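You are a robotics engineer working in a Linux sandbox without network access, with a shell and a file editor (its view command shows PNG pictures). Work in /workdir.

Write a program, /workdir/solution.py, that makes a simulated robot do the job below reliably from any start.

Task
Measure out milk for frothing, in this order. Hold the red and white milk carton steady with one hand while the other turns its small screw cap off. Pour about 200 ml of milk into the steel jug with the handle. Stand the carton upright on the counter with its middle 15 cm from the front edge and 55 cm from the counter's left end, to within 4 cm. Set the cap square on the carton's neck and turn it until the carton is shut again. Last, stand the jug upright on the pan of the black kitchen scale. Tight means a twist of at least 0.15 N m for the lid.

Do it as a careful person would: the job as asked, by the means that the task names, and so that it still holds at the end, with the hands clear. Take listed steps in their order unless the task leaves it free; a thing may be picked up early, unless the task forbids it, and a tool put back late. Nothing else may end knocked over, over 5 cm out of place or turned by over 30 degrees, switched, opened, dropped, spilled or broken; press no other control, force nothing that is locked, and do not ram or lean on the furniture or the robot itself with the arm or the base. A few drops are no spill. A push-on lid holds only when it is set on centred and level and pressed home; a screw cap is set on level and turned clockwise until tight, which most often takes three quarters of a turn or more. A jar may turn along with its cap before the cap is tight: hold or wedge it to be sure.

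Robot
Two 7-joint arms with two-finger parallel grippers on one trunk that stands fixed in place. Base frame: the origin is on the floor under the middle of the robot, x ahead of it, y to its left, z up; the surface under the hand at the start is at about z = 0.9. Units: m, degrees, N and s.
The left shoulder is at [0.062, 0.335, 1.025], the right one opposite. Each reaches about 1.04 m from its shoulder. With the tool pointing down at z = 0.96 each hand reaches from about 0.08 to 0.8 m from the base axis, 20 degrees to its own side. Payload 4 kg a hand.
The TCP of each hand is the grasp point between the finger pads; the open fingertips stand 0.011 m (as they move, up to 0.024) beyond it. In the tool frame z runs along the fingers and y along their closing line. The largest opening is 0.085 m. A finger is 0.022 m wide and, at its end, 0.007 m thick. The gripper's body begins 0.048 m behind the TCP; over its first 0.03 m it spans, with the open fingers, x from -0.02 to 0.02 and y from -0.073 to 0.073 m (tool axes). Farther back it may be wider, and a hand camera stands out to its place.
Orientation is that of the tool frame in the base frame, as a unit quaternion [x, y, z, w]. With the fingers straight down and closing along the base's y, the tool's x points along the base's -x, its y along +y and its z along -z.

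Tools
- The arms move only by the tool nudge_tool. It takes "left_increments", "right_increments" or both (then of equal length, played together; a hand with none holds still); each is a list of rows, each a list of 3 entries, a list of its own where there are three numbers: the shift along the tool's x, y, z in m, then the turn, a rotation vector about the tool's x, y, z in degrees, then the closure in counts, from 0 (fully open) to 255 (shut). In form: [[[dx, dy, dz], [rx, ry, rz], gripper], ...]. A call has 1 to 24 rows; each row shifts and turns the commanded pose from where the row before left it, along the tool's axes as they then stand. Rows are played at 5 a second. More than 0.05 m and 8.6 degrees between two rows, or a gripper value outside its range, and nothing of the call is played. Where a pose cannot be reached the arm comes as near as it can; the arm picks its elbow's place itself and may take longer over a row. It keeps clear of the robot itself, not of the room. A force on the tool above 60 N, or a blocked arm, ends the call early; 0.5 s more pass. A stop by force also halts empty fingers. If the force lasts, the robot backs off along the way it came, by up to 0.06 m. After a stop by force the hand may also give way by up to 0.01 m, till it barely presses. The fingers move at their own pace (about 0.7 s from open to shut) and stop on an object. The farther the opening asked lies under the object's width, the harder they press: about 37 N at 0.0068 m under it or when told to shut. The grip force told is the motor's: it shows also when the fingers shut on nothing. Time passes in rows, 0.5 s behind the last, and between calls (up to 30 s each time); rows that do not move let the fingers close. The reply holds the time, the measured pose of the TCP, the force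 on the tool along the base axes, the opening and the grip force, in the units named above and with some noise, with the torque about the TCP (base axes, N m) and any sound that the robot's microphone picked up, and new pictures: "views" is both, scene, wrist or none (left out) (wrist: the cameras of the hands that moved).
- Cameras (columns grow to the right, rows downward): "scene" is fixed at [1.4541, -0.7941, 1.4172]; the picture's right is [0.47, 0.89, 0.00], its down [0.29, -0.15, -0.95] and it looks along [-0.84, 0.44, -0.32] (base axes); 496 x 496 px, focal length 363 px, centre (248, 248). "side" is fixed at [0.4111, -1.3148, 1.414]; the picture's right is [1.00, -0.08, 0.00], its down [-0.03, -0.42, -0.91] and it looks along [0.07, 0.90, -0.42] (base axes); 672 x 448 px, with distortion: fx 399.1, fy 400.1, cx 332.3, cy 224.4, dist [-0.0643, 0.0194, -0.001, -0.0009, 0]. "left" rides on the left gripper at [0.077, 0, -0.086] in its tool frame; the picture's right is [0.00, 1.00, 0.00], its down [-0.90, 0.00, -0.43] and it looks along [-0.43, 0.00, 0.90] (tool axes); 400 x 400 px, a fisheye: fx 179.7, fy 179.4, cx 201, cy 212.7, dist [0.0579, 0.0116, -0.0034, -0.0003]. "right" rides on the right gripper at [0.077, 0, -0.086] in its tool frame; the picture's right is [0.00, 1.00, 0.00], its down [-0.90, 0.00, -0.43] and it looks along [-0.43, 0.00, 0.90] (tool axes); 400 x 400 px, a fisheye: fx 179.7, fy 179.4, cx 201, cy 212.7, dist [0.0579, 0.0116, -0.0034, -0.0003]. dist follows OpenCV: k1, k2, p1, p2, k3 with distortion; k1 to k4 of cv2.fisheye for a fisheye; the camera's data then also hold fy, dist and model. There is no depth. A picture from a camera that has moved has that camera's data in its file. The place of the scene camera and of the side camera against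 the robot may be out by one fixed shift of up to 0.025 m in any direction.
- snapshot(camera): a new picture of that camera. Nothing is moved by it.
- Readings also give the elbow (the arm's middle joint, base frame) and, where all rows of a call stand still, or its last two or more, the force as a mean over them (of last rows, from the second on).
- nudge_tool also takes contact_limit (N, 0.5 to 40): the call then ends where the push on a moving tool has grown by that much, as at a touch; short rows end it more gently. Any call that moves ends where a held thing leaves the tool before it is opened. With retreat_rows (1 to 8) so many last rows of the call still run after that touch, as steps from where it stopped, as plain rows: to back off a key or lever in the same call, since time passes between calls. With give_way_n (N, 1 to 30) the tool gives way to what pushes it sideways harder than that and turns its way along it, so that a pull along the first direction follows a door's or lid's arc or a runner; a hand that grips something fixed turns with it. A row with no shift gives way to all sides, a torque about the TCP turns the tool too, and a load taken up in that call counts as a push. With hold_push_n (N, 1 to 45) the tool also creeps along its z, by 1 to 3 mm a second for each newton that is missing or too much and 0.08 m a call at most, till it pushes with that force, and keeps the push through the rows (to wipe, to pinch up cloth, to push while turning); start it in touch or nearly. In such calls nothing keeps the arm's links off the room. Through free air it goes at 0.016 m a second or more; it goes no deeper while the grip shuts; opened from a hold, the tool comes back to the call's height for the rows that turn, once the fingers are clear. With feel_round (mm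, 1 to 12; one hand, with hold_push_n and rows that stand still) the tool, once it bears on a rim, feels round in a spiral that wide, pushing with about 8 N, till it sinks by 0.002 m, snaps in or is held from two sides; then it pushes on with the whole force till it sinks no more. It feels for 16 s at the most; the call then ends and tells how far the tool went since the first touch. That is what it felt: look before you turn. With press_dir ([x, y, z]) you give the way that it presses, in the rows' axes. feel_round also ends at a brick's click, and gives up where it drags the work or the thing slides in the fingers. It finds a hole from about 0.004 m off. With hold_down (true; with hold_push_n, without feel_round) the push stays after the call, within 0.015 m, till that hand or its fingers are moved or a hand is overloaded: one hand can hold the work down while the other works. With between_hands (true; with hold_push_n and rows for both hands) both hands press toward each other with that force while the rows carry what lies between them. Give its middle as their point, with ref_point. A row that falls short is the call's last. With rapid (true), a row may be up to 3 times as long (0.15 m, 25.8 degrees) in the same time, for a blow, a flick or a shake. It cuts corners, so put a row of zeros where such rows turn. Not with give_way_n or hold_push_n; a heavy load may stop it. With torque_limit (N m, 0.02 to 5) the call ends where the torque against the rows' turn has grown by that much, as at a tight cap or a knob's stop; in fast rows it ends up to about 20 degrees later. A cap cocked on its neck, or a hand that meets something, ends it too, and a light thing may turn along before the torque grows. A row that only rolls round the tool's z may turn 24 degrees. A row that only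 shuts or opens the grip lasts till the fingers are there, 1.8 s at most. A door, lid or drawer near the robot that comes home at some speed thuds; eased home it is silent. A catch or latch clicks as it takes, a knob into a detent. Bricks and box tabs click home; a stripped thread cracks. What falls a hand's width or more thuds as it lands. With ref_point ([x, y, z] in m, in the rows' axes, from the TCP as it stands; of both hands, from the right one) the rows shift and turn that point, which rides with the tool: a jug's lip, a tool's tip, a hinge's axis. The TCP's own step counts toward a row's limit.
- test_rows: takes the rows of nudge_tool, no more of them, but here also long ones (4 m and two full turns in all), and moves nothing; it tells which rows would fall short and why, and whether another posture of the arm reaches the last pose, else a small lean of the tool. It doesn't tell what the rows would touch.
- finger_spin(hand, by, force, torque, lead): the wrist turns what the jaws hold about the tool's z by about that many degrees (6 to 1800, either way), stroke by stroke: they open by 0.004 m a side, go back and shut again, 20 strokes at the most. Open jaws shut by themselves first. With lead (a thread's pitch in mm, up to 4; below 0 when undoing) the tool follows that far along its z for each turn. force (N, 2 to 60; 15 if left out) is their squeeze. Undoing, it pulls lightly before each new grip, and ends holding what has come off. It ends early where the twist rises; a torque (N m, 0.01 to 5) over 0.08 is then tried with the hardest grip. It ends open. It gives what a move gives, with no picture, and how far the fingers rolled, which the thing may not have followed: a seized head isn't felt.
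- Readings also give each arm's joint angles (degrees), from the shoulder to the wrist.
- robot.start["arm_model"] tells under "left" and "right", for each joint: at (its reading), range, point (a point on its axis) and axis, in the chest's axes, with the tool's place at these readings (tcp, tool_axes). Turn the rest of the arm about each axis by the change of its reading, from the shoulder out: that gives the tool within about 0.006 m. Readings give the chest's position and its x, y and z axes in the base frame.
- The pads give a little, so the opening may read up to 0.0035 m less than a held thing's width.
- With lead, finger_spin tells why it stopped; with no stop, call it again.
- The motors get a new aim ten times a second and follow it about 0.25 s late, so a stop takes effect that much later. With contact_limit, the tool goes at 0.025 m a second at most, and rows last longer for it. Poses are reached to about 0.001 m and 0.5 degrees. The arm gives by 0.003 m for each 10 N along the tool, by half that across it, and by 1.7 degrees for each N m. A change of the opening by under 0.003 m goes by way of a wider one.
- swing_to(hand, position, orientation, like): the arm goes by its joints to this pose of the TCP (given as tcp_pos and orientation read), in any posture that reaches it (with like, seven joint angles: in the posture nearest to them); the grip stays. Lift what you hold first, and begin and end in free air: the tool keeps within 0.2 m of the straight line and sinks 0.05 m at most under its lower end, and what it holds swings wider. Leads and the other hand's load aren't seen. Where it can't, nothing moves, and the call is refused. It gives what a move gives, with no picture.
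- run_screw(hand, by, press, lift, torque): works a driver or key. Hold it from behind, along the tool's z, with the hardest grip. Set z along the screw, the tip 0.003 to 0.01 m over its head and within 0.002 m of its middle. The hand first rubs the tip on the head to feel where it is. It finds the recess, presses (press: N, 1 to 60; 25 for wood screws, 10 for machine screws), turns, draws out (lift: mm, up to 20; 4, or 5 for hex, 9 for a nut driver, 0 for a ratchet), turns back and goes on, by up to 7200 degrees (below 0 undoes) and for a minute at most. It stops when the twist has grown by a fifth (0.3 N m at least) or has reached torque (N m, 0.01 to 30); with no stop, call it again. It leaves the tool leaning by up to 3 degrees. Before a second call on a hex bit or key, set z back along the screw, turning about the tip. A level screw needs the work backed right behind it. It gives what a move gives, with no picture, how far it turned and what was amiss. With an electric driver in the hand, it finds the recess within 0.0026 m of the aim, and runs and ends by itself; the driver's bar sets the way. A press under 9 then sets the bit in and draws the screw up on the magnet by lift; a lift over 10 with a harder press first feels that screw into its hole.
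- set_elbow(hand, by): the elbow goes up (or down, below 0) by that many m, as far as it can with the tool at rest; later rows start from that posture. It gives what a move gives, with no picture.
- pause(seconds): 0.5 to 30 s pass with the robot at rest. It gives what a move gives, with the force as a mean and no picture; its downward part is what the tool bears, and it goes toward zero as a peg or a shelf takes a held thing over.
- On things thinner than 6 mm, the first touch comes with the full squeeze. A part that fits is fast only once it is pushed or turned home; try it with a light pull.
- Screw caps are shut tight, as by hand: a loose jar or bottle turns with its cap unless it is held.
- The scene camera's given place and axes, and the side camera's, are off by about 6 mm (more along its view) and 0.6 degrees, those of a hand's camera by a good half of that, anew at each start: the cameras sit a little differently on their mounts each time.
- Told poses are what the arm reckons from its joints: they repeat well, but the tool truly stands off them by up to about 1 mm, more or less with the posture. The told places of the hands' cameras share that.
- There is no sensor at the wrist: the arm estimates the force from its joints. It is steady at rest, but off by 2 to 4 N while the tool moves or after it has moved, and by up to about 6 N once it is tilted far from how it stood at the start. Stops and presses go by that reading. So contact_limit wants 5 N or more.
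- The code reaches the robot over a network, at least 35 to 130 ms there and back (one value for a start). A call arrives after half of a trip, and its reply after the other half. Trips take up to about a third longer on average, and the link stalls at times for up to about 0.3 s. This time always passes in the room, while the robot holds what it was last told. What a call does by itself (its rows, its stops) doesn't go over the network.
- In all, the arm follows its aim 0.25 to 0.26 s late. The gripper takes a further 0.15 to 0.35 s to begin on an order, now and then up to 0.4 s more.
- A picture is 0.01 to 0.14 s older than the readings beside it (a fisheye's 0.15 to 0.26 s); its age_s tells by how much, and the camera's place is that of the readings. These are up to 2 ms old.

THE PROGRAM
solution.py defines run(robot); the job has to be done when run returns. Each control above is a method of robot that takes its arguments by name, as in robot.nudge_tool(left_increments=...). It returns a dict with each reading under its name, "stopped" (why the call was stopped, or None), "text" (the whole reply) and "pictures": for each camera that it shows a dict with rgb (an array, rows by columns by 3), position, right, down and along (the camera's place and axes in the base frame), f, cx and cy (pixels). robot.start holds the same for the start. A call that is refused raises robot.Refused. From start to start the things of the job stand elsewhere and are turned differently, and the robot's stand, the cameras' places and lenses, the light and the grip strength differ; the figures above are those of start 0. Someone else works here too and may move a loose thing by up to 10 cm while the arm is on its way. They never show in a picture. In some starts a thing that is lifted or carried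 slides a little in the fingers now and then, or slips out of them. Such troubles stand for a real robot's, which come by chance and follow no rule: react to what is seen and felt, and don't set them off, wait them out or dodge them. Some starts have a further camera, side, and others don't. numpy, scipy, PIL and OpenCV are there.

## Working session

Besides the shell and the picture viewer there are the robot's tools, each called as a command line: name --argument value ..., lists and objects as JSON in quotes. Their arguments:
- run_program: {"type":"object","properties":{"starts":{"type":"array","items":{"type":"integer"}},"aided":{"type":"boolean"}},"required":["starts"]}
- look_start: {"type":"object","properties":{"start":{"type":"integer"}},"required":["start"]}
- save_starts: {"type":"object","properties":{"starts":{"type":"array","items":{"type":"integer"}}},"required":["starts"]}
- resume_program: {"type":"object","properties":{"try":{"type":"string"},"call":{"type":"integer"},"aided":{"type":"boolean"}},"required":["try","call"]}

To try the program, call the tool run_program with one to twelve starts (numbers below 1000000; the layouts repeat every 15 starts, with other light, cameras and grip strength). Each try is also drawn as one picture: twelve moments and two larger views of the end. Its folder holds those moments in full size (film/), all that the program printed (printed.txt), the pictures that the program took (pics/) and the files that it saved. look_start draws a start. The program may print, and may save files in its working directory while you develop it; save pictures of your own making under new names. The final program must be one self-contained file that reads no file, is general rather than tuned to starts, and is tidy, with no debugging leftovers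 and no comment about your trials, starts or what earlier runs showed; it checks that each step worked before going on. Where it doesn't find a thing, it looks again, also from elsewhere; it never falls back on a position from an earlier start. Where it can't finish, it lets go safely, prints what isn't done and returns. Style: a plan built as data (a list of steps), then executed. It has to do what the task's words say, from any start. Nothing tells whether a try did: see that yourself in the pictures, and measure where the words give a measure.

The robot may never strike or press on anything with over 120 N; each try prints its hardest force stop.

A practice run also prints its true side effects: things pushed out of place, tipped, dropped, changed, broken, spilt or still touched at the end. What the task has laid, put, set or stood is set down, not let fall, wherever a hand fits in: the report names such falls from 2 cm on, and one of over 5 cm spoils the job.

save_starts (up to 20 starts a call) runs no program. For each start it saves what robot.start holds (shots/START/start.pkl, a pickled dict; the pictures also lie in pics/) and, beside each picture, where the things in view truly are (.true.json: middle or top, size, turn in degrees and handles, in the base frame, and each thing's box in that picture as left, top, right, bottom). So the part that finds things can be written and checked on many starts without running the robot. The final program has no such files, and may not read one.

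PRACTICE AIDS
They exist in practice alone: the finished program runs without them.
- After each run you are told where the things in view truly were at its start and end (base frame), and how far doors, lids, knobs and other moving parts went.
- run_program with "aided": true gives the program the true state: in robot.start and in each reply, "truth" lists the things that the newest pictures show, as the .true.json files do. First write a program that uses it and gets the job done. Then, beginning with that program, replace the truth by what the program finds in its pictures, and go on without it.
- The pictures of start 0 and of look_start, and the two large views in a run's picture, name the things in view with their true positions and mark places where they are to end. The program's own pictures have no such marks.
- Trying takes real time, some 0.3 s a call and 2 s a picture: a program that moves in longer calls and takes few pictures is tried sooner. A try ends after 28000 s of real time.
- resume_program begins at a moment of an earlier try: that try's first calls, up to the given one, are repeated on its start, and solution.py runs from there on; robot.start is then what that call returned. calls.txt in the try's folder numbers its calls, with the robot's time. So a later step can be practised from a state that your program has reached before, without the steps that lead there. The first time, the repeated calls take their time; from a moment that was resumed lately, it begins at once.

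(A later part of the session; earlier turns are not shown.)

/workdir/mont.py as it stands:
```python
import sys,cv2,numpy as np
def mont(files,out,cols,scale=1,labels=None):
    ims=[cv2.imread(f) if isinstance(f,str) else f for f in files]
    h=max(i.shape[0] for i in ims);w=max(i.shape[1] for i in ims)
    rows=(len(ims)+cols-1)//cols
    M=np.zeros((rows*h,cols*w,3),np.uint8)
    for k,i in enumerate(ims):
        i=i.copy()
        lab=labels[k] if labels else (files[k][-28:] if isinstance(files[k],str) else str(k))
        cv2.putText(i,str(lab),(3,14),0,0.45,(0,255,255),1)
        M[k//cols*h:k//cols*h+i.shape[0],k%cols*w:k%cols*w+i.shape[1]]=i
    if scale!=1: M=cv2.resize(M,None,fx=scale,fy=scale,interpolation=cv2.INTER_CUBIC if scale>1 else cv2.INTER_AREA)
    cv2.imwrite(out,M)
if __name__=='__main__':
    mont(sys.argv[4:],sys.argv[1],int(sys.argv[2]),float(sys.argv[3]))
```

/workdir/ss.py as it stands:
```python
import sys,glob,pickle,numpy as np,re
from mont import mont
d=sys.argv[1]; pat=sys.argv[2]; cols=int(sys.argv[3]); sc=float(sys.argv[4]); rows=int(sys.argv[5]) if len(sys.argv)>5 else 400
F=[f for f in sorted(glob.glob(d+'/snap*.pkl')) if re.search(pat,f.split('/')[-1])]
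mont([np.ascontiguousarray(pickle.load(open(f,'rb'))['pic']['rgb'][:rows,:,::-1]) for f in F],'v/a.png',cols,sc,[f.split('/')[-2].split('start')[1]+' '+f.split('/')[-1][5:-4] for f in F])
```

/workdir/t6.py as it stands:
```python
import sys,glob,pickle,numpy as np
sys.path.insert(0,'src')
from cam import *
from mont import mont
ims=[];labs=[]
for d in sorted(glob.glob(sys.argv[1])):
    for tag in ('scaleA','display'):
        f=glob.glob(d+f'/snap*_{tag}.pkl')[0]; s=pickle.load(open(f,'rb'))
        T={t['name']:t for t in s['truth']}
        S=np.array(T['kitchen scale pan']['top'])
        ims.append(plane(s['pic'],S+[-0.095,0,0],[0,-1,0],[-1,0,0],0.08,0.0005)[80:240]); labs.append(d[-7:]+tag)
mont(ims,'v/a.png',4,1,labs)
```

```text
                                                                                                                                                                                                                                                                                                                                                                                                                                                                                                                                                                                                                                                                                                                                                                                                                                                                                                                                                                                                                                                                                                                                                                                                                                                                                                                                                                                                                                                                                                                                                                                                                                                                                                                  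                                                                                                                                                                                                                                                                                                                                                                                                                                                                                                                                                                                                                                                                                                                                                                                                                                                                              end

start 17: the program ran to its end; ended at 271 s after 106 calls; force stops 0; side effects: none; picture: runs/012_start17/film.png
truly, at the start (base frame, m): milk carton middle [0.514, -0.305, 1.016], turned -112.0 degrees; steel milk jug middle [0.411, -0.071, 0.955], turned 102.0 degrees; counter front strip top [0.48, -0.35, 0.9], turned -90.0 degrees; kitchen scale pan top [0.768, 0.151, 0.918], turned -90.0 degrees; lid middle [0.514, -0.305, 1.131], turned -112.0 degrees
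truly, at the end (base frame, m): milk carton middle [0.5, -0.251, 1.016], turned -135.0 degrees; steel milk jug middle [0.781, 0.167, 0.973], turned 52.0 degrees; counter front strip top [0.48, -0.35, 0.9], turned -90.0 degrees; kitchen scale pan top [0.768, 0.151, 0.918], turned -90.0 degrees; kitchen scale tare button middle [0.664, 0.096, 0.919], slid to -0.0 (shut 0.0, open 0.002); kitchen scale middle [0.75, 0.151, 0.909], turned -90.0 degrees; cup lid middle [0.67, -0.029, 0.906], turned -75.0 degrees; cup lid middle [0.78, -0.014, 0.906], turned 10.0 degrees; paper cup middle [0.695, -0.154, 0.959], turned -80.0 degrees; left counter drawer middle [0.537, -0.018, 0.744], slid to 0.0 (shut 0.0, open 0.38); plastic cup middle [0.82, -0.139, 0.959], turned -40.0 degrees; sponge middle [0.95, 0.181, 0.916]; steel spoon pot middle [0.97, 0.091, 0.95], turned -90.0 degrees; lid middle [0.5, -0.251, 1.131], turned -25.0 degrees; paper cup middle [0.68, -0.269, 0.959], turned -100.0 degrees; plastic cup middle [0.805, -0.259, 0.959], turned -90.0 degrees
truly, parts that move: left tray key slides from 0 (shut) to 2 (open) mm: -0 at the start, -0 to -0 on the way, -0 at the end; kitchen scale tare button slides from 0 (shut) to 2 (open) mm: -0 at the start, -0 to -0 on the way, -0 at the end; middle tray key slides from 0 (shut) to 2 (open) mm: -0 at the start, -0 to -0 on the way, -0 at the end; right tray key slides from 0 (shut) to 2 (open) mm: -0 at the start, -0 to -0 on the way, -0 at the end; ice key slides from 0 (shut) to 2 (open) mm: -0 at the start, -0 to -0 on the way, -0 at the end; cold water key slides from 0 (shut) to 2 (open) mm: -0 at the start, -0 to -0 on the way, -0 at the end; pump switch turns from 0 (shut) to 90 (open) degrees: 90 at the start,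 90 to 90 on the way, 90 at the end; hot tap key slides from 0 (shut) to 2 (open) mm: -0 at the start, -0 to -0 on the way, -0 at the end
                                                                                                                                                                                                                                                                                                                                                                                                                                                                                                                                                                                                                                                                                                                                                                                                                                                                                                                                                                                                                                                                                                                                                                                                                                                                                                                                                                                                                                                                                                                                                                                                                                                                                                                                                                                                                                                                                                                                                                                                                                                                                                                                                                                                                                                                                                                                                      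                                                                                                                                                                                                                                          end
```

```bash
cd /workdir; cat > brief.py <<'E'
import sys,re
for l in open(sys.argv[1]).read().split('\n')[int(sys.argv[2]):int(sys.argv[3])]:
    l=re.sub(r"head pan, tilt: \[.*?\]( \| )?","",l.strip()); l=l.replace("'steel milk jug'","J").replace("'milk carton'","C").replace("'lid'","L").replace(', ',',')
    l=re.sub(r"\(\d+s\) ","",l); l=l.replace('the force on the tool changed by as much as was asked; the commanded pose now lies','FORCE')
    if l: print(l[:int(sys.argv[4]) if len(sys.argv)>4 else 220])
E
echo 6; python3 brief.py runs/012_start6/printed.txt 42 75 260;echo 7; python3 brief.py runs/012_start7/printed.txt 40 72 240
```

```text
6
. snap 12 top_staged {C: ([0.542,-0.37,1.016],-44.0,0),J: ([0.538,-0.053,0.955],52.0,0),L: ([0.542,-0.37,1.131],-44.0,0)}
. 84.5 swing l P[0.4341,-0.2658,1.1403] J[71,31,4,111,-29,-55,16] F[-0.2,1.1,-1.5] w0.0853 g0.0
. 85.9 nudge l P[0.4777,-0.3081,1.02] J[68,50,4,103,-24,-64,8] F[0.2,-0.1,-0.4] w0.0853 g0.1
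. 90.0 nudge l P[0.5421,-0.369,1.0196] J[64,56,5,84,-23,-51,11] F[0.3,0.5,-1.3] w0.0853 g0.1
. 91.9 nudge l P[0.5414,-0.3691,1.0198] J[64,56,5,85,-23,-51,11] F[-0.3,0.8,-0.9] w0.0667 g33.8
touch False 0.0667
. snap 13 top_held {C: ([0.542,-0.37,1.016],-44.0,0),J: ([0.538,-0.053,0.955],52.0,0),L: ([0.542,-0.37,1.131],-44.0,0)}
. snap 14 l_held {C: ([0.542,-0.37,1.016],-44.0,0),J: ([0.538,-0.053,0.955],52.0,0),L: ([0.542,-0.37,1.131],-44.0,0)}
. 93.9 nudge r P[0.5413,-0.3688,1.1465] J[-4,24,2,57,-1,99,6] F[-1.2,-0.7,0.8] w0.0431 g0.1
. 95.3 nudge r P[0.5417,-0.37,1.1467] J[-4,24,2,57,-1,99,6] F[-0.6,-1.9,0.1] w0.0267 g33.3
cap 0.0267
. snap 15 capgrip {C: ([0.542,-0.37,1.017],-44.0,0),J: ([0.538,-0.053,0.955],52.0,0),L: ([0.542,-0.37,1.131],-44.0,0)}
. 157.6 finge r P[0.5421,-0.3701,1.149] J[-5,25,0,55,0,100,13] F[1.1,1.0,-1.8] w0.0409 g0.1 fingers rolled: -341.0 | strokes: 7 | stopped: it turns too hard,or the strokes slip,at about 0.86 N m
. 174.3 finge r P[0.5455,-0.3716,1.1554] J[-21,28,-32,53,14,103,163] F[-0.1,-1.7,-1.1] w0.0267 g33.6 fingers rolled: -161.0 | strokes: 3 | stopped: it has come off its thread and is still held
. 175.7 nudge r P[0.5448,-0.3714,1.1955] J[-18,30,-31,43,16,111,164] F[2.4,0.2,-3.6] w0.0267 g33.7
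. snap 16 capoff {C: ([0.542,-0.37,1.017],-44.0,0),J: ([0.538,-0.053,0.955],52.0,0),L: ([0.538,-0.37,1.18],-59.0,1)}
. 181.2 nudge r P[0.4657,-0.3707,1.1929] J[-7,14,-2,63,0,103,6] F[1.2,-0.9,2.0] w0.0267 g34.3
. snap 17 top_open {C: ([0.542,-0.37,1.017],-44.0,0),J: ([0.538,-0.053,0.955],52.0,0),L: ([0.473,-0.37,1.178],134.0,1)}
. 185.4 nudge r P[0.6226,-0.135,1.2212] J[3,33,-16,36,-10,96,47] F[-1.3,2.3,-0.8] w0.0267 g33.3
. 186.4 nudge l P[0.5433,-0.3698,1.0411] J[64,54,5,84,-23,-50,12] F[0.4,0.0,-0.8] w0.0679 g0.5
Traceback (most recent call last):
File "solution.py",line 205,in run
try: job(robot)
~~~^^^^^^^
File "solution.py",line 285,in job
L.go(raised(HOLD,0.012),step=0.01)
~~~~^^^^^^^^^^^^^^^^^^^^^^^^^^^^^^^
File "solution.py",line 155,in go
raise Unfinished(f"the {self.side} hand was held up: {stopped}")
<run_path>.Unfinished: the left hand was held up: it falls short
end
7
. 71.4 nudge r P[0.4629,-0.3299,1.1842] J[-6,13,-8,66,2,101,-2] F[0.7,-0.6,1.1] w0.0852 g0.1 
. snap 12 top_staged {C: ([0.54,-0.331,1.016],-135.0,0),J: ([0.538,-0.004,0.955],52.0,0),L: ([0.54,-0.331,1.131],-135.0,0)}
. 80.5 swing l P[0.4342,-0.2251,1.1395] J[66,27,1,118,-24,-58,13] F[0.3,-3.1,-3.5] w0.0852 g0.0 
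. 81.9 nudge l P[0.4766,-0.2674,1.0204] J[63,47,1,111,-18,-69,6] F[-0.4,-1.7,-3.7] w0.0852 g0.0 
. 86.0 nudge l P[0.5398,-0.3302,1.0198] J[60,53,2,93,-17,-56,8] F[-1.7,-0.8,-2.0] w0.0852 g0.1 
. 88.0 nudge l P[0.5394,-0.3303,1.0201] J[60,53,2,93,-17,-57,8] F[-0.9,-2.2,-2.4] w0.0668 g32.2 
touch False 0.0668
. snap 13 top_held {C: ([0.541,-0.331,1.016],-135.0,0),J: ([0.538,-0.004,0.955],52.0,0),L: ([0.541,-0.331,1.131],-135.0,0)}
. snap 14 l_held {C: ([0.541,-0.331,1.016],-135.0,0),J: ([0.538,-0.004,0.955],52.0,0),L: ([0.541,-0.331,1.131],-135.0,0)}
. 89.9 nudge r P[0.5407,-0.3313,1.1475] J[-4,24,-8,57,4,99,-2] F[0.2,0.3,0.8] w0.0432 g0.1 
. 91.8 nudge r P[0.5409,-0.3312,1.1468] J[-4,24,-8,58,4,98,-2] F[0.7,1.4,1.2] w0.0268 g32.2 
cap 0.0268
. snap 15 capgrip {C: ([0.541,-0.331,1.017],-135.0,0),J: ([0.538,-0.004,0.955],52.0,0),L: ([0.541,-0.331,1.131],-135.0,0)}
. 125.3 finge r P[0.5397,-0.3313,1.1556] J[-20,28,-39,55,17,102,158] F[0.2,-1.1,0.4] w0.0268 g32.7 fingers rolled: -351.0 | strokes: 4 | stopped: it has come off its thread and is still held
. 126.7 nudge r P[0.5397,-0.3312,1.1952] J[-17,30,-39,45,19,110,159] F[0.4,0.9,0.4] w0.0268 g33.2 
. snap 16 capoff {C: ([0.541,-0.331,1.016],-135.0,0),J: ([0.538,-0.004,0.955],52.0,0),L: ([0.54,-0.331,1.179],-143.0,1)}
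. 132.2 nudge r P[0.4679,-0.3312,1.1941] J[-6,14,-9,63,2,103,5] F[2.0,0.2,1.5] w0.0268 g33.1 
. 133.0 nudge r P[0.4634,-0.3308,1.1938] J[-6,14,-8,64,2,103,-1] F[2.2,0.7,2.9] w0.0268 g32.9 
. snap 17 top_open {C: ([0.541,-0.331,1.016],-135.0,0),J: ([0.538,-0.004,0.955],52.0,0),L: ([0.464,-0.331,1.179],49.0,0)}
. 136.5 nudge r P[0.6236,-0.0851,1.2179] J[8,35,-20,32,-5,96,41] F[0.3,-0.3,0.7] w0.0268 g32.9 
. 138.2 nudge l P[0.5397,-0.3311,1.0324] J[60,51,2,93,-18,-55,9] F[-1.0,-2.7,-13.4] w0.0668 g32.3 
. 141.2 nudge l P[0.4672,-0.1464,1.0309] J[71,43,1,122,-46,-79,10] F[1.3,-1.5,-12.0] w0.0672 g32.6 
. snap 18 carried {C: ([0.468,-0.146,1.021],-115.0,20),J: ([0.538,-0.004,0.955],52.0,0),L: ([0.626,-0.079,1.205],117.0,25)}
. 145.1 nudge l P[0.4764,-0.1265,1.0162] J[58,46,-12,125,-41,-88,-45] F[-0.1,-3.6,-10.6] w0.0668 g32.6 
. 146.4 nudge r P[0.6218,-0.0844,1.0999] J[3,31,-22,62,-7,71,46] F[0.1,-1.6,0.1] w0.0268 g32.0 
. snap 19 watch58 {C: ([0.473,-0.134,1.012],-116.0,60),J: ([0.538,-0.004,0.955],52.0,0),L: ([0.625,-0.078,1.087],117.0,25)}
. snap 20 l_58 {C: ([0.473,-0.134,1.012],-116.0,60),J: ([0.538,-0.004,0.955],52.0,0),L: ([0.625,-0.078,1.087],117.0,25)}
. 147.8 nudge r P[0.6227,-0.0843,1.219] J[8,35,-20,32,-5,96,41] F[1.5,-0.3,-0.2] w0.0268 g32.6 
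. 150.8 nudge l P[0.4666,-0.1461,1.0332] J[71,42,2,122,-46,-78,10] F[1.5,-2.0,-12.9] w0.0668 g32.3 
. 153.4 nudge l P[0.5501,-0.2504,1.0322] J[56,47,4,106,-9,-62,2] F[1.4,-2.7,-13.4] w0.0668 g32.5 
. 154.9 nudge l P[0.5497,-0.2493,1.0283] J[55,48,4,106,-9,-64,1] F[1.1,-2.1,-6.9] w0.0668 g31.7 stopped in row 4 (left hand): FORCE on the row's line,as far along as the tool got
. 156.6 nudge l P[0.5494,-0.2492,1.029] J[55,48,4,106,-9,-64,1] F[-1.8,-0.3,-2.1] w0.0852 g0.0 
```

```bash
cd /workdir && echo 11; python3 brief.py runs/012_start11/printed.txt 57 78 240;echo 8; python3 brief.py runs/012_start8/printed.txt 47 200 240 | grep -A3 -B1 -E "finge|cap_on|top_goal"; echo 10;  python3 brief.py runs/012_start10/printed.txt 47 200 240 | grep -A3 -B1 -E "finge|cap_on|top_goal"; grep -h finge runs/012*/printed.txt | sed 's/.*fingers rolled/rolled/'
```

```text
11
. 129.1 nudge r P[0.4498,-0.295,1.1941] J[-2,12,-10,66,2,102,-7] F[1.0,-0.4,0.1] w0.0269 g29.7
. snap 17 top_open {C: ([0.527,-0.294,1.016],47.0,0),J: ([0.538,-0.004,0.955],52.0,0),L: ([0.45,-0.295,1.178],-131.0,0)}
. 132.7 nudge r P[0.6227,-0.0844,1.2201] J[8,35,-21,32,-4,96,41] F[-1.2,0.1,-1.2] w0.0269 g30.1
. 134.4 nudge l P[0.5262,-0.2933,1.0323] J[62,49,2,100,-21,-60,9] F[0.3,0.9,-8.7] w0.0673 g29.8
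. 137.1 nudge l P[0.4665,-0.1467,1.0321] J[71,42,1,122,-46,-78,10] F[0.0,0.2,-8.8] w0.0666 g29.2
. snap 18 carried {C: ([0.468,-0.148,1.027],65.0,0),J: ([0.538,-0.004,0.955],52.0,0),L: ([0.626,-0.078,1.206],-64.0,25)}
. 141.1 nudge l P[0.4768,-0.1253,1.0167] J[58,45,-12,125,-41,-88,-45] F[0.6,0.2,-8.2] w0.0673 g29.9
. 142.4 nudge r P[0.6222,-0.0844,1.1] J[2,32,-23,62,-6,71,46] F[-0.3,-0.3,0.0] w0.0269 g30.7
. snap 19 watch58 {C: ([0.476,-0.131,1.014],64.0,58),J: ([0.538,-0.004,0.955],52.0,0),L: ([0.625,-0.078,1.086],-64.0,25)}
. snap 20 l_58 {C: ([0.476,-0.13,1.014],64.0,58),J: ([0.538,-0.004,0.955],52.0,0),L: ([0.625,-0.078,1.086],-64.0,25)}
. 143.7 nudge r P[0.6225,-0.0851,1.2193] J[7,35,-21,32,-4,96,41] F[-0.7,1.8,-1.2] w0.0269 g29.8
. 146.6 nudge l P[0.4661,-0.1468,1.0318] J[71,42,2,122,-46,-78,10] F[0.8,-0.2,-8.6] w0.0673 g29.6
. 148.9 nudge l P[0.5004,-0.2508,1.0319] J[61,45,3,111,-15,-66,4] F[0.8,-0.3,-8.7] w0.0673 g29.9
. 150.4 nudge l P[0.5,-0.249,1.0288] J[60,46,3,112,-14,-68,3] F[0.7,0.2,-4.6] w0.0666 g29.8 stopped in row 4 (left hand): FORCE on the row's line,as far along as the tool got
. 151.7 nudge l P[0.4996,-0.2489,1.0295] J[60,46,3,112,-14,-68,3] F[-1.6,1.9,1.7] w0.0853 g0.1
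. 153.2 nudge l P[0.5007,-0.25,1.0181] J[60,47,3,111,-14,-68,3] F[-0.4,1.1,0.7] w0.0853 g0.1
. 154.8 nudge l P[0.5005,-0.2494,1.018] J[60,47,3,112,-14,-69,3] F[-0.4,1.5,0.9] w0.0673 g29.5
. 157.8 nudge r P[0.4411,-0.0683,1.0843] J[15,-1,-21,111,6,35,-11] F[0.9,0.2,-0.9] w0.0269 g29.8
. snap 21 levelC {C: ([0.499,-0.249,1.017],45.0,22),J: ([0.538,-0.004,0.955],52.0,0),L: ([0.449,-0.064,1.072],-96.0,35)}
. 158.9 nudge r P[0.4399,-0.0695,1.2058] J[15,-4,-20,91,2,58,-6] F[-0.9,-0.2,-1.1] w0.0269 g30.5
. 161.9 nudge r P[0.4238,-0.2499,1.1933] J[9,9,-4,70,0,101,-12] F[0.4,-0.1,0.5] w0.0269 g29.6
8
. snap 15 capgrip {C: ([0.49,-0.279,1.016],46.0,0),J: ([0.539,0.045,0.955],51.0,0),L: ([0.49,-0.279,1.131],46.0,0)}
. 124.8 finge r P[0.4906,-0.2785,1.1569] J[-26,25,-58,65,21,100,175] F[0.0,-0.5,1.0] w0.0267 g44.8 fingers rolled: -381.0 | strokes: 4 | stopped: it has come off its thread and is still held
. 126.1 nudge r P[0.49,-0.2784,1.1978] J[-24,26,-59,56,23,108,175] F[0.0,0.2,1.4] w0.0267 g44.5
. snap 16 capoff {C: ([0.49,-0.278,1.016],46.0,0),J: ([0.539,0.045,0.955],51.0,0),L: ([0.49,-0.278,1.18],69.0,0)}
. 131.6 nudge r P[0.4268,-0.2792,1.1943] J[-12,10,-26,69,5,102,22] F[-0.5,-0.5,0.6] w0.0267 g45.6
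--
. 165.2 nudge r P[0.422,-0.1996,1.1939] J[11,11,-12,67,2,102,-22] F[0.0,0.1,-0.1] w0.0267 g44.8
. snap 22 top_goal {C: ([0.5,-0.2,1.016],45.0,0),J: ([0.539,0.045,0.955],51.0,0),L: ([0.422,-0.2,1.18],-130.0,2)}
. 167.9 nudge r P[0.5006,-0.2008,1.162] J[6,22,-17,59,6,100,39] F[-0.6,-0.8,3.0] w0.0267 g45.1
. snap 23 cap_over {C: ([0.5,-0.2,1.016],45.0,0),J: ([0.539,0.045,0.955],51.0,0),L: ([0.5,-0.201,1.151],-71.0,2)}
. 169.9 nudge r P[0.5003,-0.1999,1.1453] J[6,21,-17,63,6,97,38] F[0.3,-0.8,2.4] w0.0267 g44.3
touch False
. snap 24 cap_on {C: ([0.5,-0.2,1.016],45.0,0),J: ([0.539,0.045,0.955],51.0,0),L: ([0.5,-0.2,1.135],-71.0,2)}
. 200.1 finge r P[0.5002,-0.1999,1.1452] J[18,20,4,63,-1,96,-62] F[-0.1,-1.4,1.1] w0.0396 g0.1 fingers rolled: 258.0 | strokes: 4 | stopped: the twist at the wrist rose to the torque asked for
. 201.1 nudge r P[0.4997,-0.2,1.1855] J[18,21,4,54,-1,104,-62] F[0.0,-1.0,0.4] w0.0436 g0.0
. 203.1 nudge r P[0.4235,-0.2003,1.1838] J[16,10,-5,70,1,100,-20] F[0.1,-0.8,1.0] w0.0851 g0.1
. snap 25 top_shut {C: ([0.501,-0.2,1.017],45.0,0),J: ([0.539,0.045,0.955],51.0,0),L: ([0.501,-0.2,1.133],1.0,0)}
10
. snap 18 capgrip {C: ([0.485,-0.338,1.016],45.0,0),J: ([0.537,-0.055,0.955],53.0,0),L: ([0.485,-0.338,1.131],45.0,0)}
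. 148.3 finge r P[0.4853,-0.3384,1.1556] J[-41,30,-75,67,30,102,176] F[0.6,1.1,-1.4] w0.0267 g44.3 fingers rolled: -381.0 | strokes: 4 | stopped: it has come off its thread and is still held
. 149.7 nudge r P[0.4845,-0.3383,1.1955] J[-37,31,-78,58,33,112,175] F[-0.7,0.3,-1.1] w0.0267 g43.6
. snap 19 capoff {C: ([0.485,-0.338,1.016],45.0,0),J: ([0.537,-0.055,0.955],53.0,0),L: ([0.484,-0.338,1.179],67.0,1)}
. 155.2 nudge r P[0.422,-0.3378,1.1939] J[-34,10,-41,70,7,102,29] F[-0.1,0.5,0.5] w0.0267 g43.7
--
. 190.8 nudge r P[0.4233,-0.3001,1.1928] J[-17,9,-26,70,4,101,-9] F[1.0,-0.2,-1.2] w0.0267 g44.5
. snap 25 top_goal {C: ([0.501,-0.3,1.017],45.0,0),J: ([0.537,-0.055,0.955],53.0,0),L: ([0.423,-0.3,1.185],-130.0,2)}
. 193.5 nudge r P[0.5011,-0.3003,1.1615] J[-19,22,-38,62,13,100,45] F[0.7,-0.1,-1.0] w0.0264 g43.9
. snap 26 cap_over {C: ([0.501,-0.3,1.017],45.0,0),J: ([0.537,-0.055,0.955],53.0,0),L: ([0.501,-0.3,1.156],-71.0,2)}
. 195.6 nudge r P[0.5008,-0.3001,1.1452] J[-20,22,-38,66,13,96,45] F[1.9,0.1,0.6] w0.0264 g43.9
touch False
. snap 27 cap_on {C: ([0.501,-0.3,1.017],45.0,0),J: ([0.537,-0.055,0.955],53.0,0),L: ([0.501,-0.3,1.142],-70.0,2)}
. 224.8 finge r P[0.5006,-0.3002,1.1451] J[-11,19,-23,66,7,96,23] F[-0.6,-0.1,0.5] w0.0396 g0.2 fingers rolled: 249.0 | strokes: 4 | stopped: the twist at the wrist rose to the torque asked for
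. 226.3 nudge r P[0.5006,-0.3004,1.1855] J[-10,20,-23,57,8,104,23] F[0.5,-0.3,-0.1] w0.0435 g0.0
. 227.9 nudge r P[0.424,-0.2998,1.1837] J[-10,8,-18,73,3,100,-8] F[-0.4,0.9,-0.9] w0.0849 g0.0
. snap 28 top_shut {C: ([0.501,-0.3,1.016],45.0,0),J: ([0.537,-0.055,0.955],53.0,0),L: ([0.501,-0.3,1.133],22.0,0)}
rolled: -381.0 | strokes: 4 | stopped: it has come off its thread and is still held
rolled: 249.0 | strokes: 4 | stopped: the twist at the wrist rose to the torque asked for
rolled: -371.0 | strokes: 4 | stopped: it has come off its thread and is still held
rolled: 220.0 | strokes: 2 | stopped: the grip shut on nothing
rolled: -351.0 | strokes: 4 | stopped: it has come off its thread and is still held
rolled: 259.0 | strokes: 4 | stopped: the twist at the wrist rose to the torque asked for
rolled: -341.0 | strokes: 4 | stopped: it has come off its thread and is still held
rolled: 269.0 | strokes: 4 | stopped: the twist at the wrist rose to the torque asked for
rolled: -351.0 | strokes: 4 | stopped: it has come off its thread and is still held
rolled: 477.0 | strokes: 5 | stopped: the twist at the wrist rose to the torque asked for
rolled: -351.0 | strokes: 4 | stopped: it has come off its thread and is still held
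rolled: 481.0 | strokes: 5 | stopped: the twist at the wrist rose to the torque asked for
rolled: -381.0 | strokes: 4 | stopped: it has come off its thread and is still held
rolled: 249.0 | strokes: 4 | stopped: the twist at the wrist rose to the torque asked for
rolled: -341.0 | strokes: 7 | stopped: it turns too hard, or the strokes slip, at about 0.86 N m
rolled: -161.0 | strokes: 3 | stopped: it has come off its thread and is still held
rolled: -351.0 | strokes: 4 | stopped: it has come off its thread and is still held
rolled: 220.0 | strokes: 2 | stopped: the grip shut on nothing
rolled: -381.0 | strokes: 4 | stopped: it has come off its thread and is still held
rolled: 258.0 | strokes: 4 | stopped: the twist at the wrist rose to the torque asked for
```

```bash
cd /workdir && cat > held.py <<'E'
import sys,glob,pickle,numpy as np,re
from scipy.spatial.transform import Rotation
for d in sorted(glob.glob(sys.argv[1])):
    out=[]
    for f in sorted(glob.glob(d+'/snap*.pkl')):
        s=pickle.load(open(f,'rb')); T={t['name']:t for t in s['truth'] or []}; tag=f.split('snap_')[1][4:-4]; l=s['last']
        for h in ('left','right'):
            if l[h+'_grasp_force']<10: continue
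            w=l[h+'_width']; n='lid' if w<0.04 else 'milk carton' if w<0.070 else 'steel milk jug'
            if n not in T or not re.search(sys.argv[2],n): continue
            R=Rotation.from_quat(l[h+'_orientation']).as_matrix(); c=np.array(T[n]['centre'],float)
            if n[0]=='s': y=np.radians(T[n]['yaw']); c[:2]-=0.0195*np.array([np.cos(y),np.sin(y)])
            v=R.T@(c-l[h+'_tcp_pos'])*1000
            out.append(f"{tag[:9]}({v[0]:.0f},{v[1]:.0f},{v[2]:.0f};{T[n]['tilt']})")
    print(d[9:], ' '.join(out))
E
python3 held.py 'runs/012*' jug; python3 held.py 'runs/012*' lid | cut -c1-330; python3 held.py 'runs/012*' carton | sed -E 's/(top_held|l_held|capgrip|capoff|l_58|cap_on|top_shut)\([^)]*\) ?//g'; python3 t6.py 'runs/012_start1[0245]'
```

```text
start10 j_carried(-3,-0,47;0) j_carried(-1,-0,37;0) j_up(-35,1,22;0) scale(-36,0,22;1) j_over(-36,1,22;0)
start11 j_carried(0,0,37;0)
start12 j_carried(-14,-1,36;0) j_up(-36,1,23;1) scale(-35,-0,23;0) j_over(-35,0,24;1)
start14 j_carried(0,-1,37;0) j_up(-35,0,23;0) scale(-36,0,23;0) j_over(-36,0,23;1)
start15 j_carried(-12,0,35;0) j_carried(1,1,37;0) j_up(-35,1,22;0) scale(-39,1,26;0) j_over(-42,1,27;0)
start17 j_carried(-1,-0,38;1) j_up(-34,0,23;0) scale(-35,1,22;0) j_over(-36,-0,24;0)
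start24 j_carried(0,-0,37;0) j_up(-35,-0,23;0) scale(-36,0,22;0) j_over(-35,-0,23;0)
start6 j_carried(2,0,37;0)
start7 j_carried(1,0,37;0)
start8 j_carried(1,0,38;0) j_up(-36,0,22;0) scale(-37,-1,22;0) j_over(-36,-0,23;0)
start10 capgrip(0,0,16;0) capoff(0,0,17;1) top_open(-0,0,16;1) carried(0,-0,17;26) watch58(0,1,17;26) l_58(0,1,17;26) levelC(1,-0,10;37) top_goal(-0,-0,8;2) cap_over(0,-0,6;2) cap_on(0,0,3;2)
start11 capgrip(-0,0,16;0) capoff(1,0,16;1) top_open(0,-0,16;0) carried(1,0,16;25) watch58(0,-0,16;25) l_58(0,-0,16;25) levelC(0,0,15;35) top_goal(0,0,15;0) cap_over(1,0,16;0) cap_on(-0,0,16;0)
start12 capgrip(-0,0,16;0) capoff(0,0,17;0) top_open(-1,-1,17;1) carried(-1,-1,17;24) watch58(-0,-1,17;25) l_58(-0,-1,17;25) levelC(-1,-1,17;35) top_goal(-0,0,16;1) cap_over(-1,-1,16;1) cap_on(-1,-0,17;0)
start14 capgrip(-1,0,16;0) capoff(0,0,17;0) top_open(-0,-0,17;1) carried(-0,-0,17;26) watch58(0,-0,17;25) l_58(0,-0,17;25) levelC(-0,-0,17;35) top_goal(-0,-0,17;0) cap_over(0,0,17;1) cap_on(-0,-0,17;0)
start15 capgrip(-0,-0,16;0) capoff(0,-0,16;1) top_open(-0,-0,17;0) carried(-1,-0,16;25) watch58(-1,0,16;25) l_58(-1,0,16;25) levelC(-0,0,16;35) top_goal(0,0,17;1) cap_over(-1,0,16;0) cap_on(-1,0,16;1)
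start17 capgrip(-0,-0,15;0) capoff(1,0,17;1) top_open(-0,-1,16;0) carried(0,-0,16;26) watch58(-1,-0,18;26) l_58(-1,-0,18;26) levelC(-0,-1,16;35) top_goal(-0,-0,16;0) cap_over(0,-0,17;1) cap_on(0,-0,16;1)
start24 capgrip(-0,-0,16;0) capoff(-1,0,16;1) top_open(-0,-1,16;1) carried(-1,-1,16;25) watch58(-1,-1,16;25) l_58(-1,-1,15;25) levelC(-2,-0,15;35) top_goal(-1,0,16;1) cap_over(-1,-0,16;0) cap_on(-1,-1,16;0)
start6 capgrip(0,0,16;0) capoff(7,-0,16;1) top_open(7,-1,15;1)
start7 capgrip(0,-0,16;0) capoff(-0,0,16;1) top_open(1,0,15;0) carried(0,-1,14;25) watch58(1,0,15;25) l_58(1,0,15;25) levelC(1,-1,15;35) top_goal(-0,-0,13;1) cap_over(1,-0,12;1) cap_on(1,-0,13;1)
start8 capgrip(-0,0,17;0) capoff(-0,0,18;0) top_open(-0,0,18;0) carried(0,-1,16;23) watch58(1,-0,15;24) l_58(-1,0,15;23) levelC(-0,-0,15;33) top_goal(0,0,14;2) cap_over(-0,-0,11;2) cap_on(-0,-0,10;2)
start10 c_carried(18,-12,91;10) top_open(-5,-0,-0;0) carried(-4,1,-0;0) watch58(-3,-0,-0;58) levelC(-3,-1,1;0) top_goal(-3,-1,1;0) cap_over(-3,-1,1;0) 
start11 c_carried(35,0,90;9) top_open(-4,0,2;0) carried(-5,1,2;0) watch58(-6,1,2;58) levelC(-1,1,-2;22) top_goal(-1,1,-2;22) cap_over(-1,1,-2;22) 
start12 c_carried(0,0,82;0) top_open(-4,-0,0;0) carried(-4,-0,1;0) watch58(-3,-0,-0;58) levelC(-3,-1,2;0) top_goal(-3,-1,2;0) cap_over(-3,-1,2;0) 
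start14 c_carried(-0,-0,81;0) top_open(-3,-0,2;0) carried(-10,0,0;20) watch58(-15,-0,0;59) levelC(-4,-0,-1;0) top_goal(-4,-0,-1;0) cap_over(-4,-0,-1;0) 
start15 c_carried(1,0,81;0) top_open(-4,-0,1;0) carried(-4,-1,0;0) watch58(-4,-0,0;58) levelC(-1,0,1;0) top_goal(-1,0,1;0) cap_over(-1,0,1;0) 
start17 c_carried(0,-0,82;0) top_open(-4,0,1;0) carried(-4,1,0;0) watch58(-3,-0,1;58) levelC(-4,-0,1;0) top_goal(-4,0,2;0) cap_over(-4,0,2;0) 
start24 c_carried(-2,-0,82;0) top_open(-5,-0,0;0) carried(-5,0,-0;0) watch58(-5,0,0;58) levelC(-4,0,2;0) top_goal(-4,0,2;0) cap_over(-4,0,2;0) 
start6 c_carried(3,0,91;2) top_open(-3,-0,1;0)
start7 c_carried(-0,-0,82;0) top_open(-4,-1,2;0) carried(-10,-1,1;20) watch58(-10,1,-0;60) levelC(-1,-0,-3;21) top_goal(-1,-0,-3;21) cap_over(-1,-0,-3;21) j_up(-153,100,-68;90)
start8 c_carried(2,-1,81;0) top_open(-4,-0,1;0) carried(-3,-0,1;1) watch58(-4,-0,1;58) levelC(-2,0,0;0) top_goal(-2,0,0;0) cap_over(-2,0,0;0) 
```

View /workdir/v/a.png

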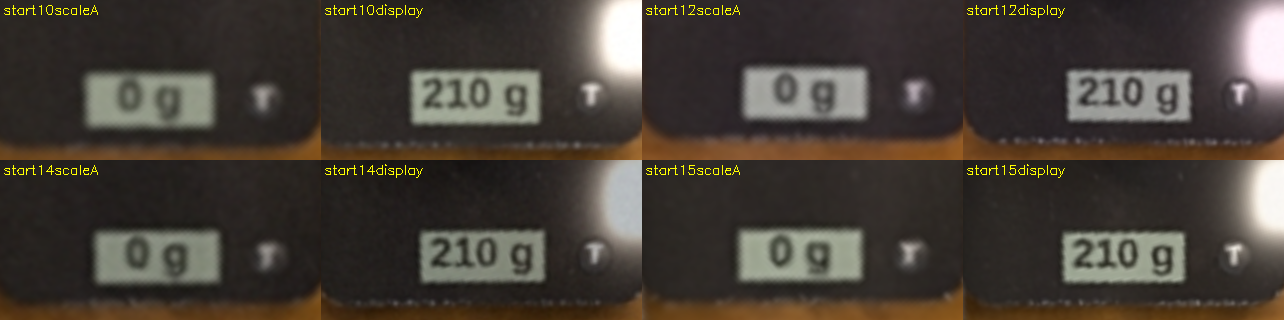

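```bash
cd /workdir && python3 held.py 'runs/011*' carton | sed -E 's/(top_held|l_held|capgrip|capoff|l_58|cap_on|top_shut|levelB|top_goal|cap_over)\([^)]*\) ?//g'; python3 held.py 'runs/011*' jug; grep -l MOVED runs/*/printed.txt; cat > moves.py <<'E'
import sys,glob,pickle,numpy as np
for d in sorted(glob.glob(sys.argv[1])):
    first={}; out=set()
    for f in sorted(glob.glob(d+'/snap*.pkl')):
        s=pickle.load(open(f,'rb'))
        for t in s['truth'] or []:
            if t['name'] in ('lid','milk carton','steel milk jug') or 'centre' not in t: continue
            c=np.array(t['centre']); L=first.setdefault(t['name'],[])
            if not L or min(np.linalg.norm(c-a) for a in L)>0.005: L.append(c)
    print(d, {k:len(v) for k,v in first.items() if len(v)>1})
E
python3 moves.py 'runs/01[12]*' | cut -c1-200;  python3 ss.py 'runs/012_start[1-7]' 'l_held|[0-9]_carried|l_58' 4 1 400;  python3 ss.py 'runs/012_start*[47]' 'l_held|[0-9]_carried|l_58' 6 0.65 400; tail -4 runs/012_start6/calls.txt | cut -c1-300
```

```text
start1 c_carried(-0,0,82;0) top_open(-4,-1,0;0) carried(-3,0,0;0) watch58(-3,-0,0;58) pour(-3,0,-0;81) pour(-3,-0,0;81) pour(-4,0,-0;82) pour(-4,-0,-0;82) pour(-3,0,-0;82) pour(-3,0,-0;82) pour(-4,-0,-0;82) poured(-4,0,0;66) poured58(-3,0,-0;58) levelA(-2,0,1;0) 
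start13 c_carried(-1,-1,82;0) top_open(-3,-1,2;0) carried(-2,-1,2;1) watch58(-2,-0,2;58) pour(-3,1,2;81) pour(-2,1,2;81) pour(-2,0,2;82) pour(-1,1,2;82) pour(-2,1,1;82) pour(-2,0,2;83) pour(-2,0,2;83) poured(-2,0,1;66) poured58(-2,0,2;58) levelA(-1,-2,5;0) 
start2 c_carried(-1,-0,82;0) top_open(-3,-1,0;0) carried(-3,-1,0;0) watch58(-2,0,1;58) pour(-2,-0,0;81) pour(-3,0,0;81) pour(-2,0,0;82) pour(-2,-0,0;82) pour(-1,0,0;82) pour(-2,0,0;82) pour(-1,-0,1;83) poured(-2,1,1;66) poured58(-2,-0,0;58) levelA(-4,-1,1;0) 
start3 c_carried(-2,-1,82;1) top_open(-4,0,-0;0) carried(-4,-0,0;1) watch58(-3,0,-0;58) pour(-3,-0,1;81) pour(-3,0,-0;82) pour(-3,-0,0;82) pour(-3,0,0;82) pour(-3,0,-0;82) pour(-3,-0,0;82) pour(-3,0,-0;83) poured(-7,-0,-0;66) poured58(-7,-0,0;58) levelA(-3,0,2;0) 
start4 c_carried(0,0,82;0) top_open(-4,0,1;0) carried(-4,0,1;0) watch58(-4,-0,1;58) pour(-3,0,1;81) pour(-4,0,2;81) pour(-4,-0,1;81) pour(-3,-0,2;82) pour(-3,0,1;82) pour(-3,-0,1;82) pour(-3,0,2;83) poured(-3,1,2;66) poured58(-4,1,2;58) levelA(0,-0,3;0) 
start5 c_carried(-1,-0,83;0) top_open(-3,-1,0;0) carried(-4,0,0;0) watch58(-3,0,0;58) pour(-3,-0,0;81) pour(-3,-0,1;81) pour(-3,0,0;82) pour(-3,0,0;82) pour(-3,0,-0;82) pour(-3,-1,1;83) pour(-3,-0,0;83) poured(-3,-1,0;66) poured58(-3,-0,1;58) levelA(0,-0,2;0) 
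start1 j_carried(-0,0,37;0) j_up(-36,-0,23;0) scale(-36,0,22;0) j_over(-36,1,22;1)
start13 j_carried(0,1,37;0) j_up(-35,0,22;0) scale(-35,1,23;1) j_over(-35,0,23;0)
start2 j_carried(-1,-0,38;0) j_up(-35,0,22;0) scale(-36,0,23;1) j_over(-36,0,22;0)
start3 j_carried(-1,1,37;0) j_up(-35,-1,24;1) scale(-35,1,24;0) j_over(-35,0,24;1)
start4 j_carried(-0,0,37;0) j_up(-35,-0,23;0) scale(-35,1,23;0) j_over(-35,0,23;1)
start5 j_carried(0,-1,37;0) j_up(-34,-1,23;1) scale(-35,-0,23;0) j_over(-34,-1,22;1)
runs/011_start1 {'paper cup': 2, 'cup lid': 2, 'plastic cup': 2}
runs/011_start13 {'paper cup': 2, 'plastic cup': 2, 'cup lid': 2}
runs/011_start2 {'paper cup': 2, 'cup lid': 2, 'plastic cup': 2}
runs/011_start3 {'paper cup': 2, 'cup lid': 2, 'plastic cup': 2}
runs/011_start4 {'paper cup': 2, 'cup lid': 2, 'plastic cup': 2}
runs/011_start5 {'paper cup': 2, 'cup lid': 2, 'plastic cup': 2}
runs/012_start10 {'paper cup': 2, 'cup lid': 2, 'plastic cup': 2}
runs/012_start11 {'paper cup': 2, 'cup lid': 2, 'plastic cup': 2}
runs/012_start12 {'paper cup': 2, 'cup lid': 2, 'plastic cup': 2}
runs/012_start14 {'paper cup': 2, 'plastic cup': 2, 'cup lid': 2}
runs/012_start15 {'paper cup': 2, 'cup lid': 2, 'plastic cup': 2}
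runs/012_start17 {'paper cup': 2, 'cup lid': 2, 'plastic cup': 2}
runs/012_start24 {'paper cup': 2, 'cup lid': 2, 'plastic cup': 2}
runs/012_start6 {'paper cup': 2, 'cup lid': 2, 'plastic cup': 2}
runs/012_start7 {'paper cup': 2, 'plastic cup': 2, 'cup lid': 2}
runs/012_start8 {'paper cup': 2, 'cup lid': 2, 'plastic cup': 2}
53 181.2 s nudge_tool
54 181.3 s snapshot
55 185.4 s nudge_tool
56 186.4 s nudge_tool
```

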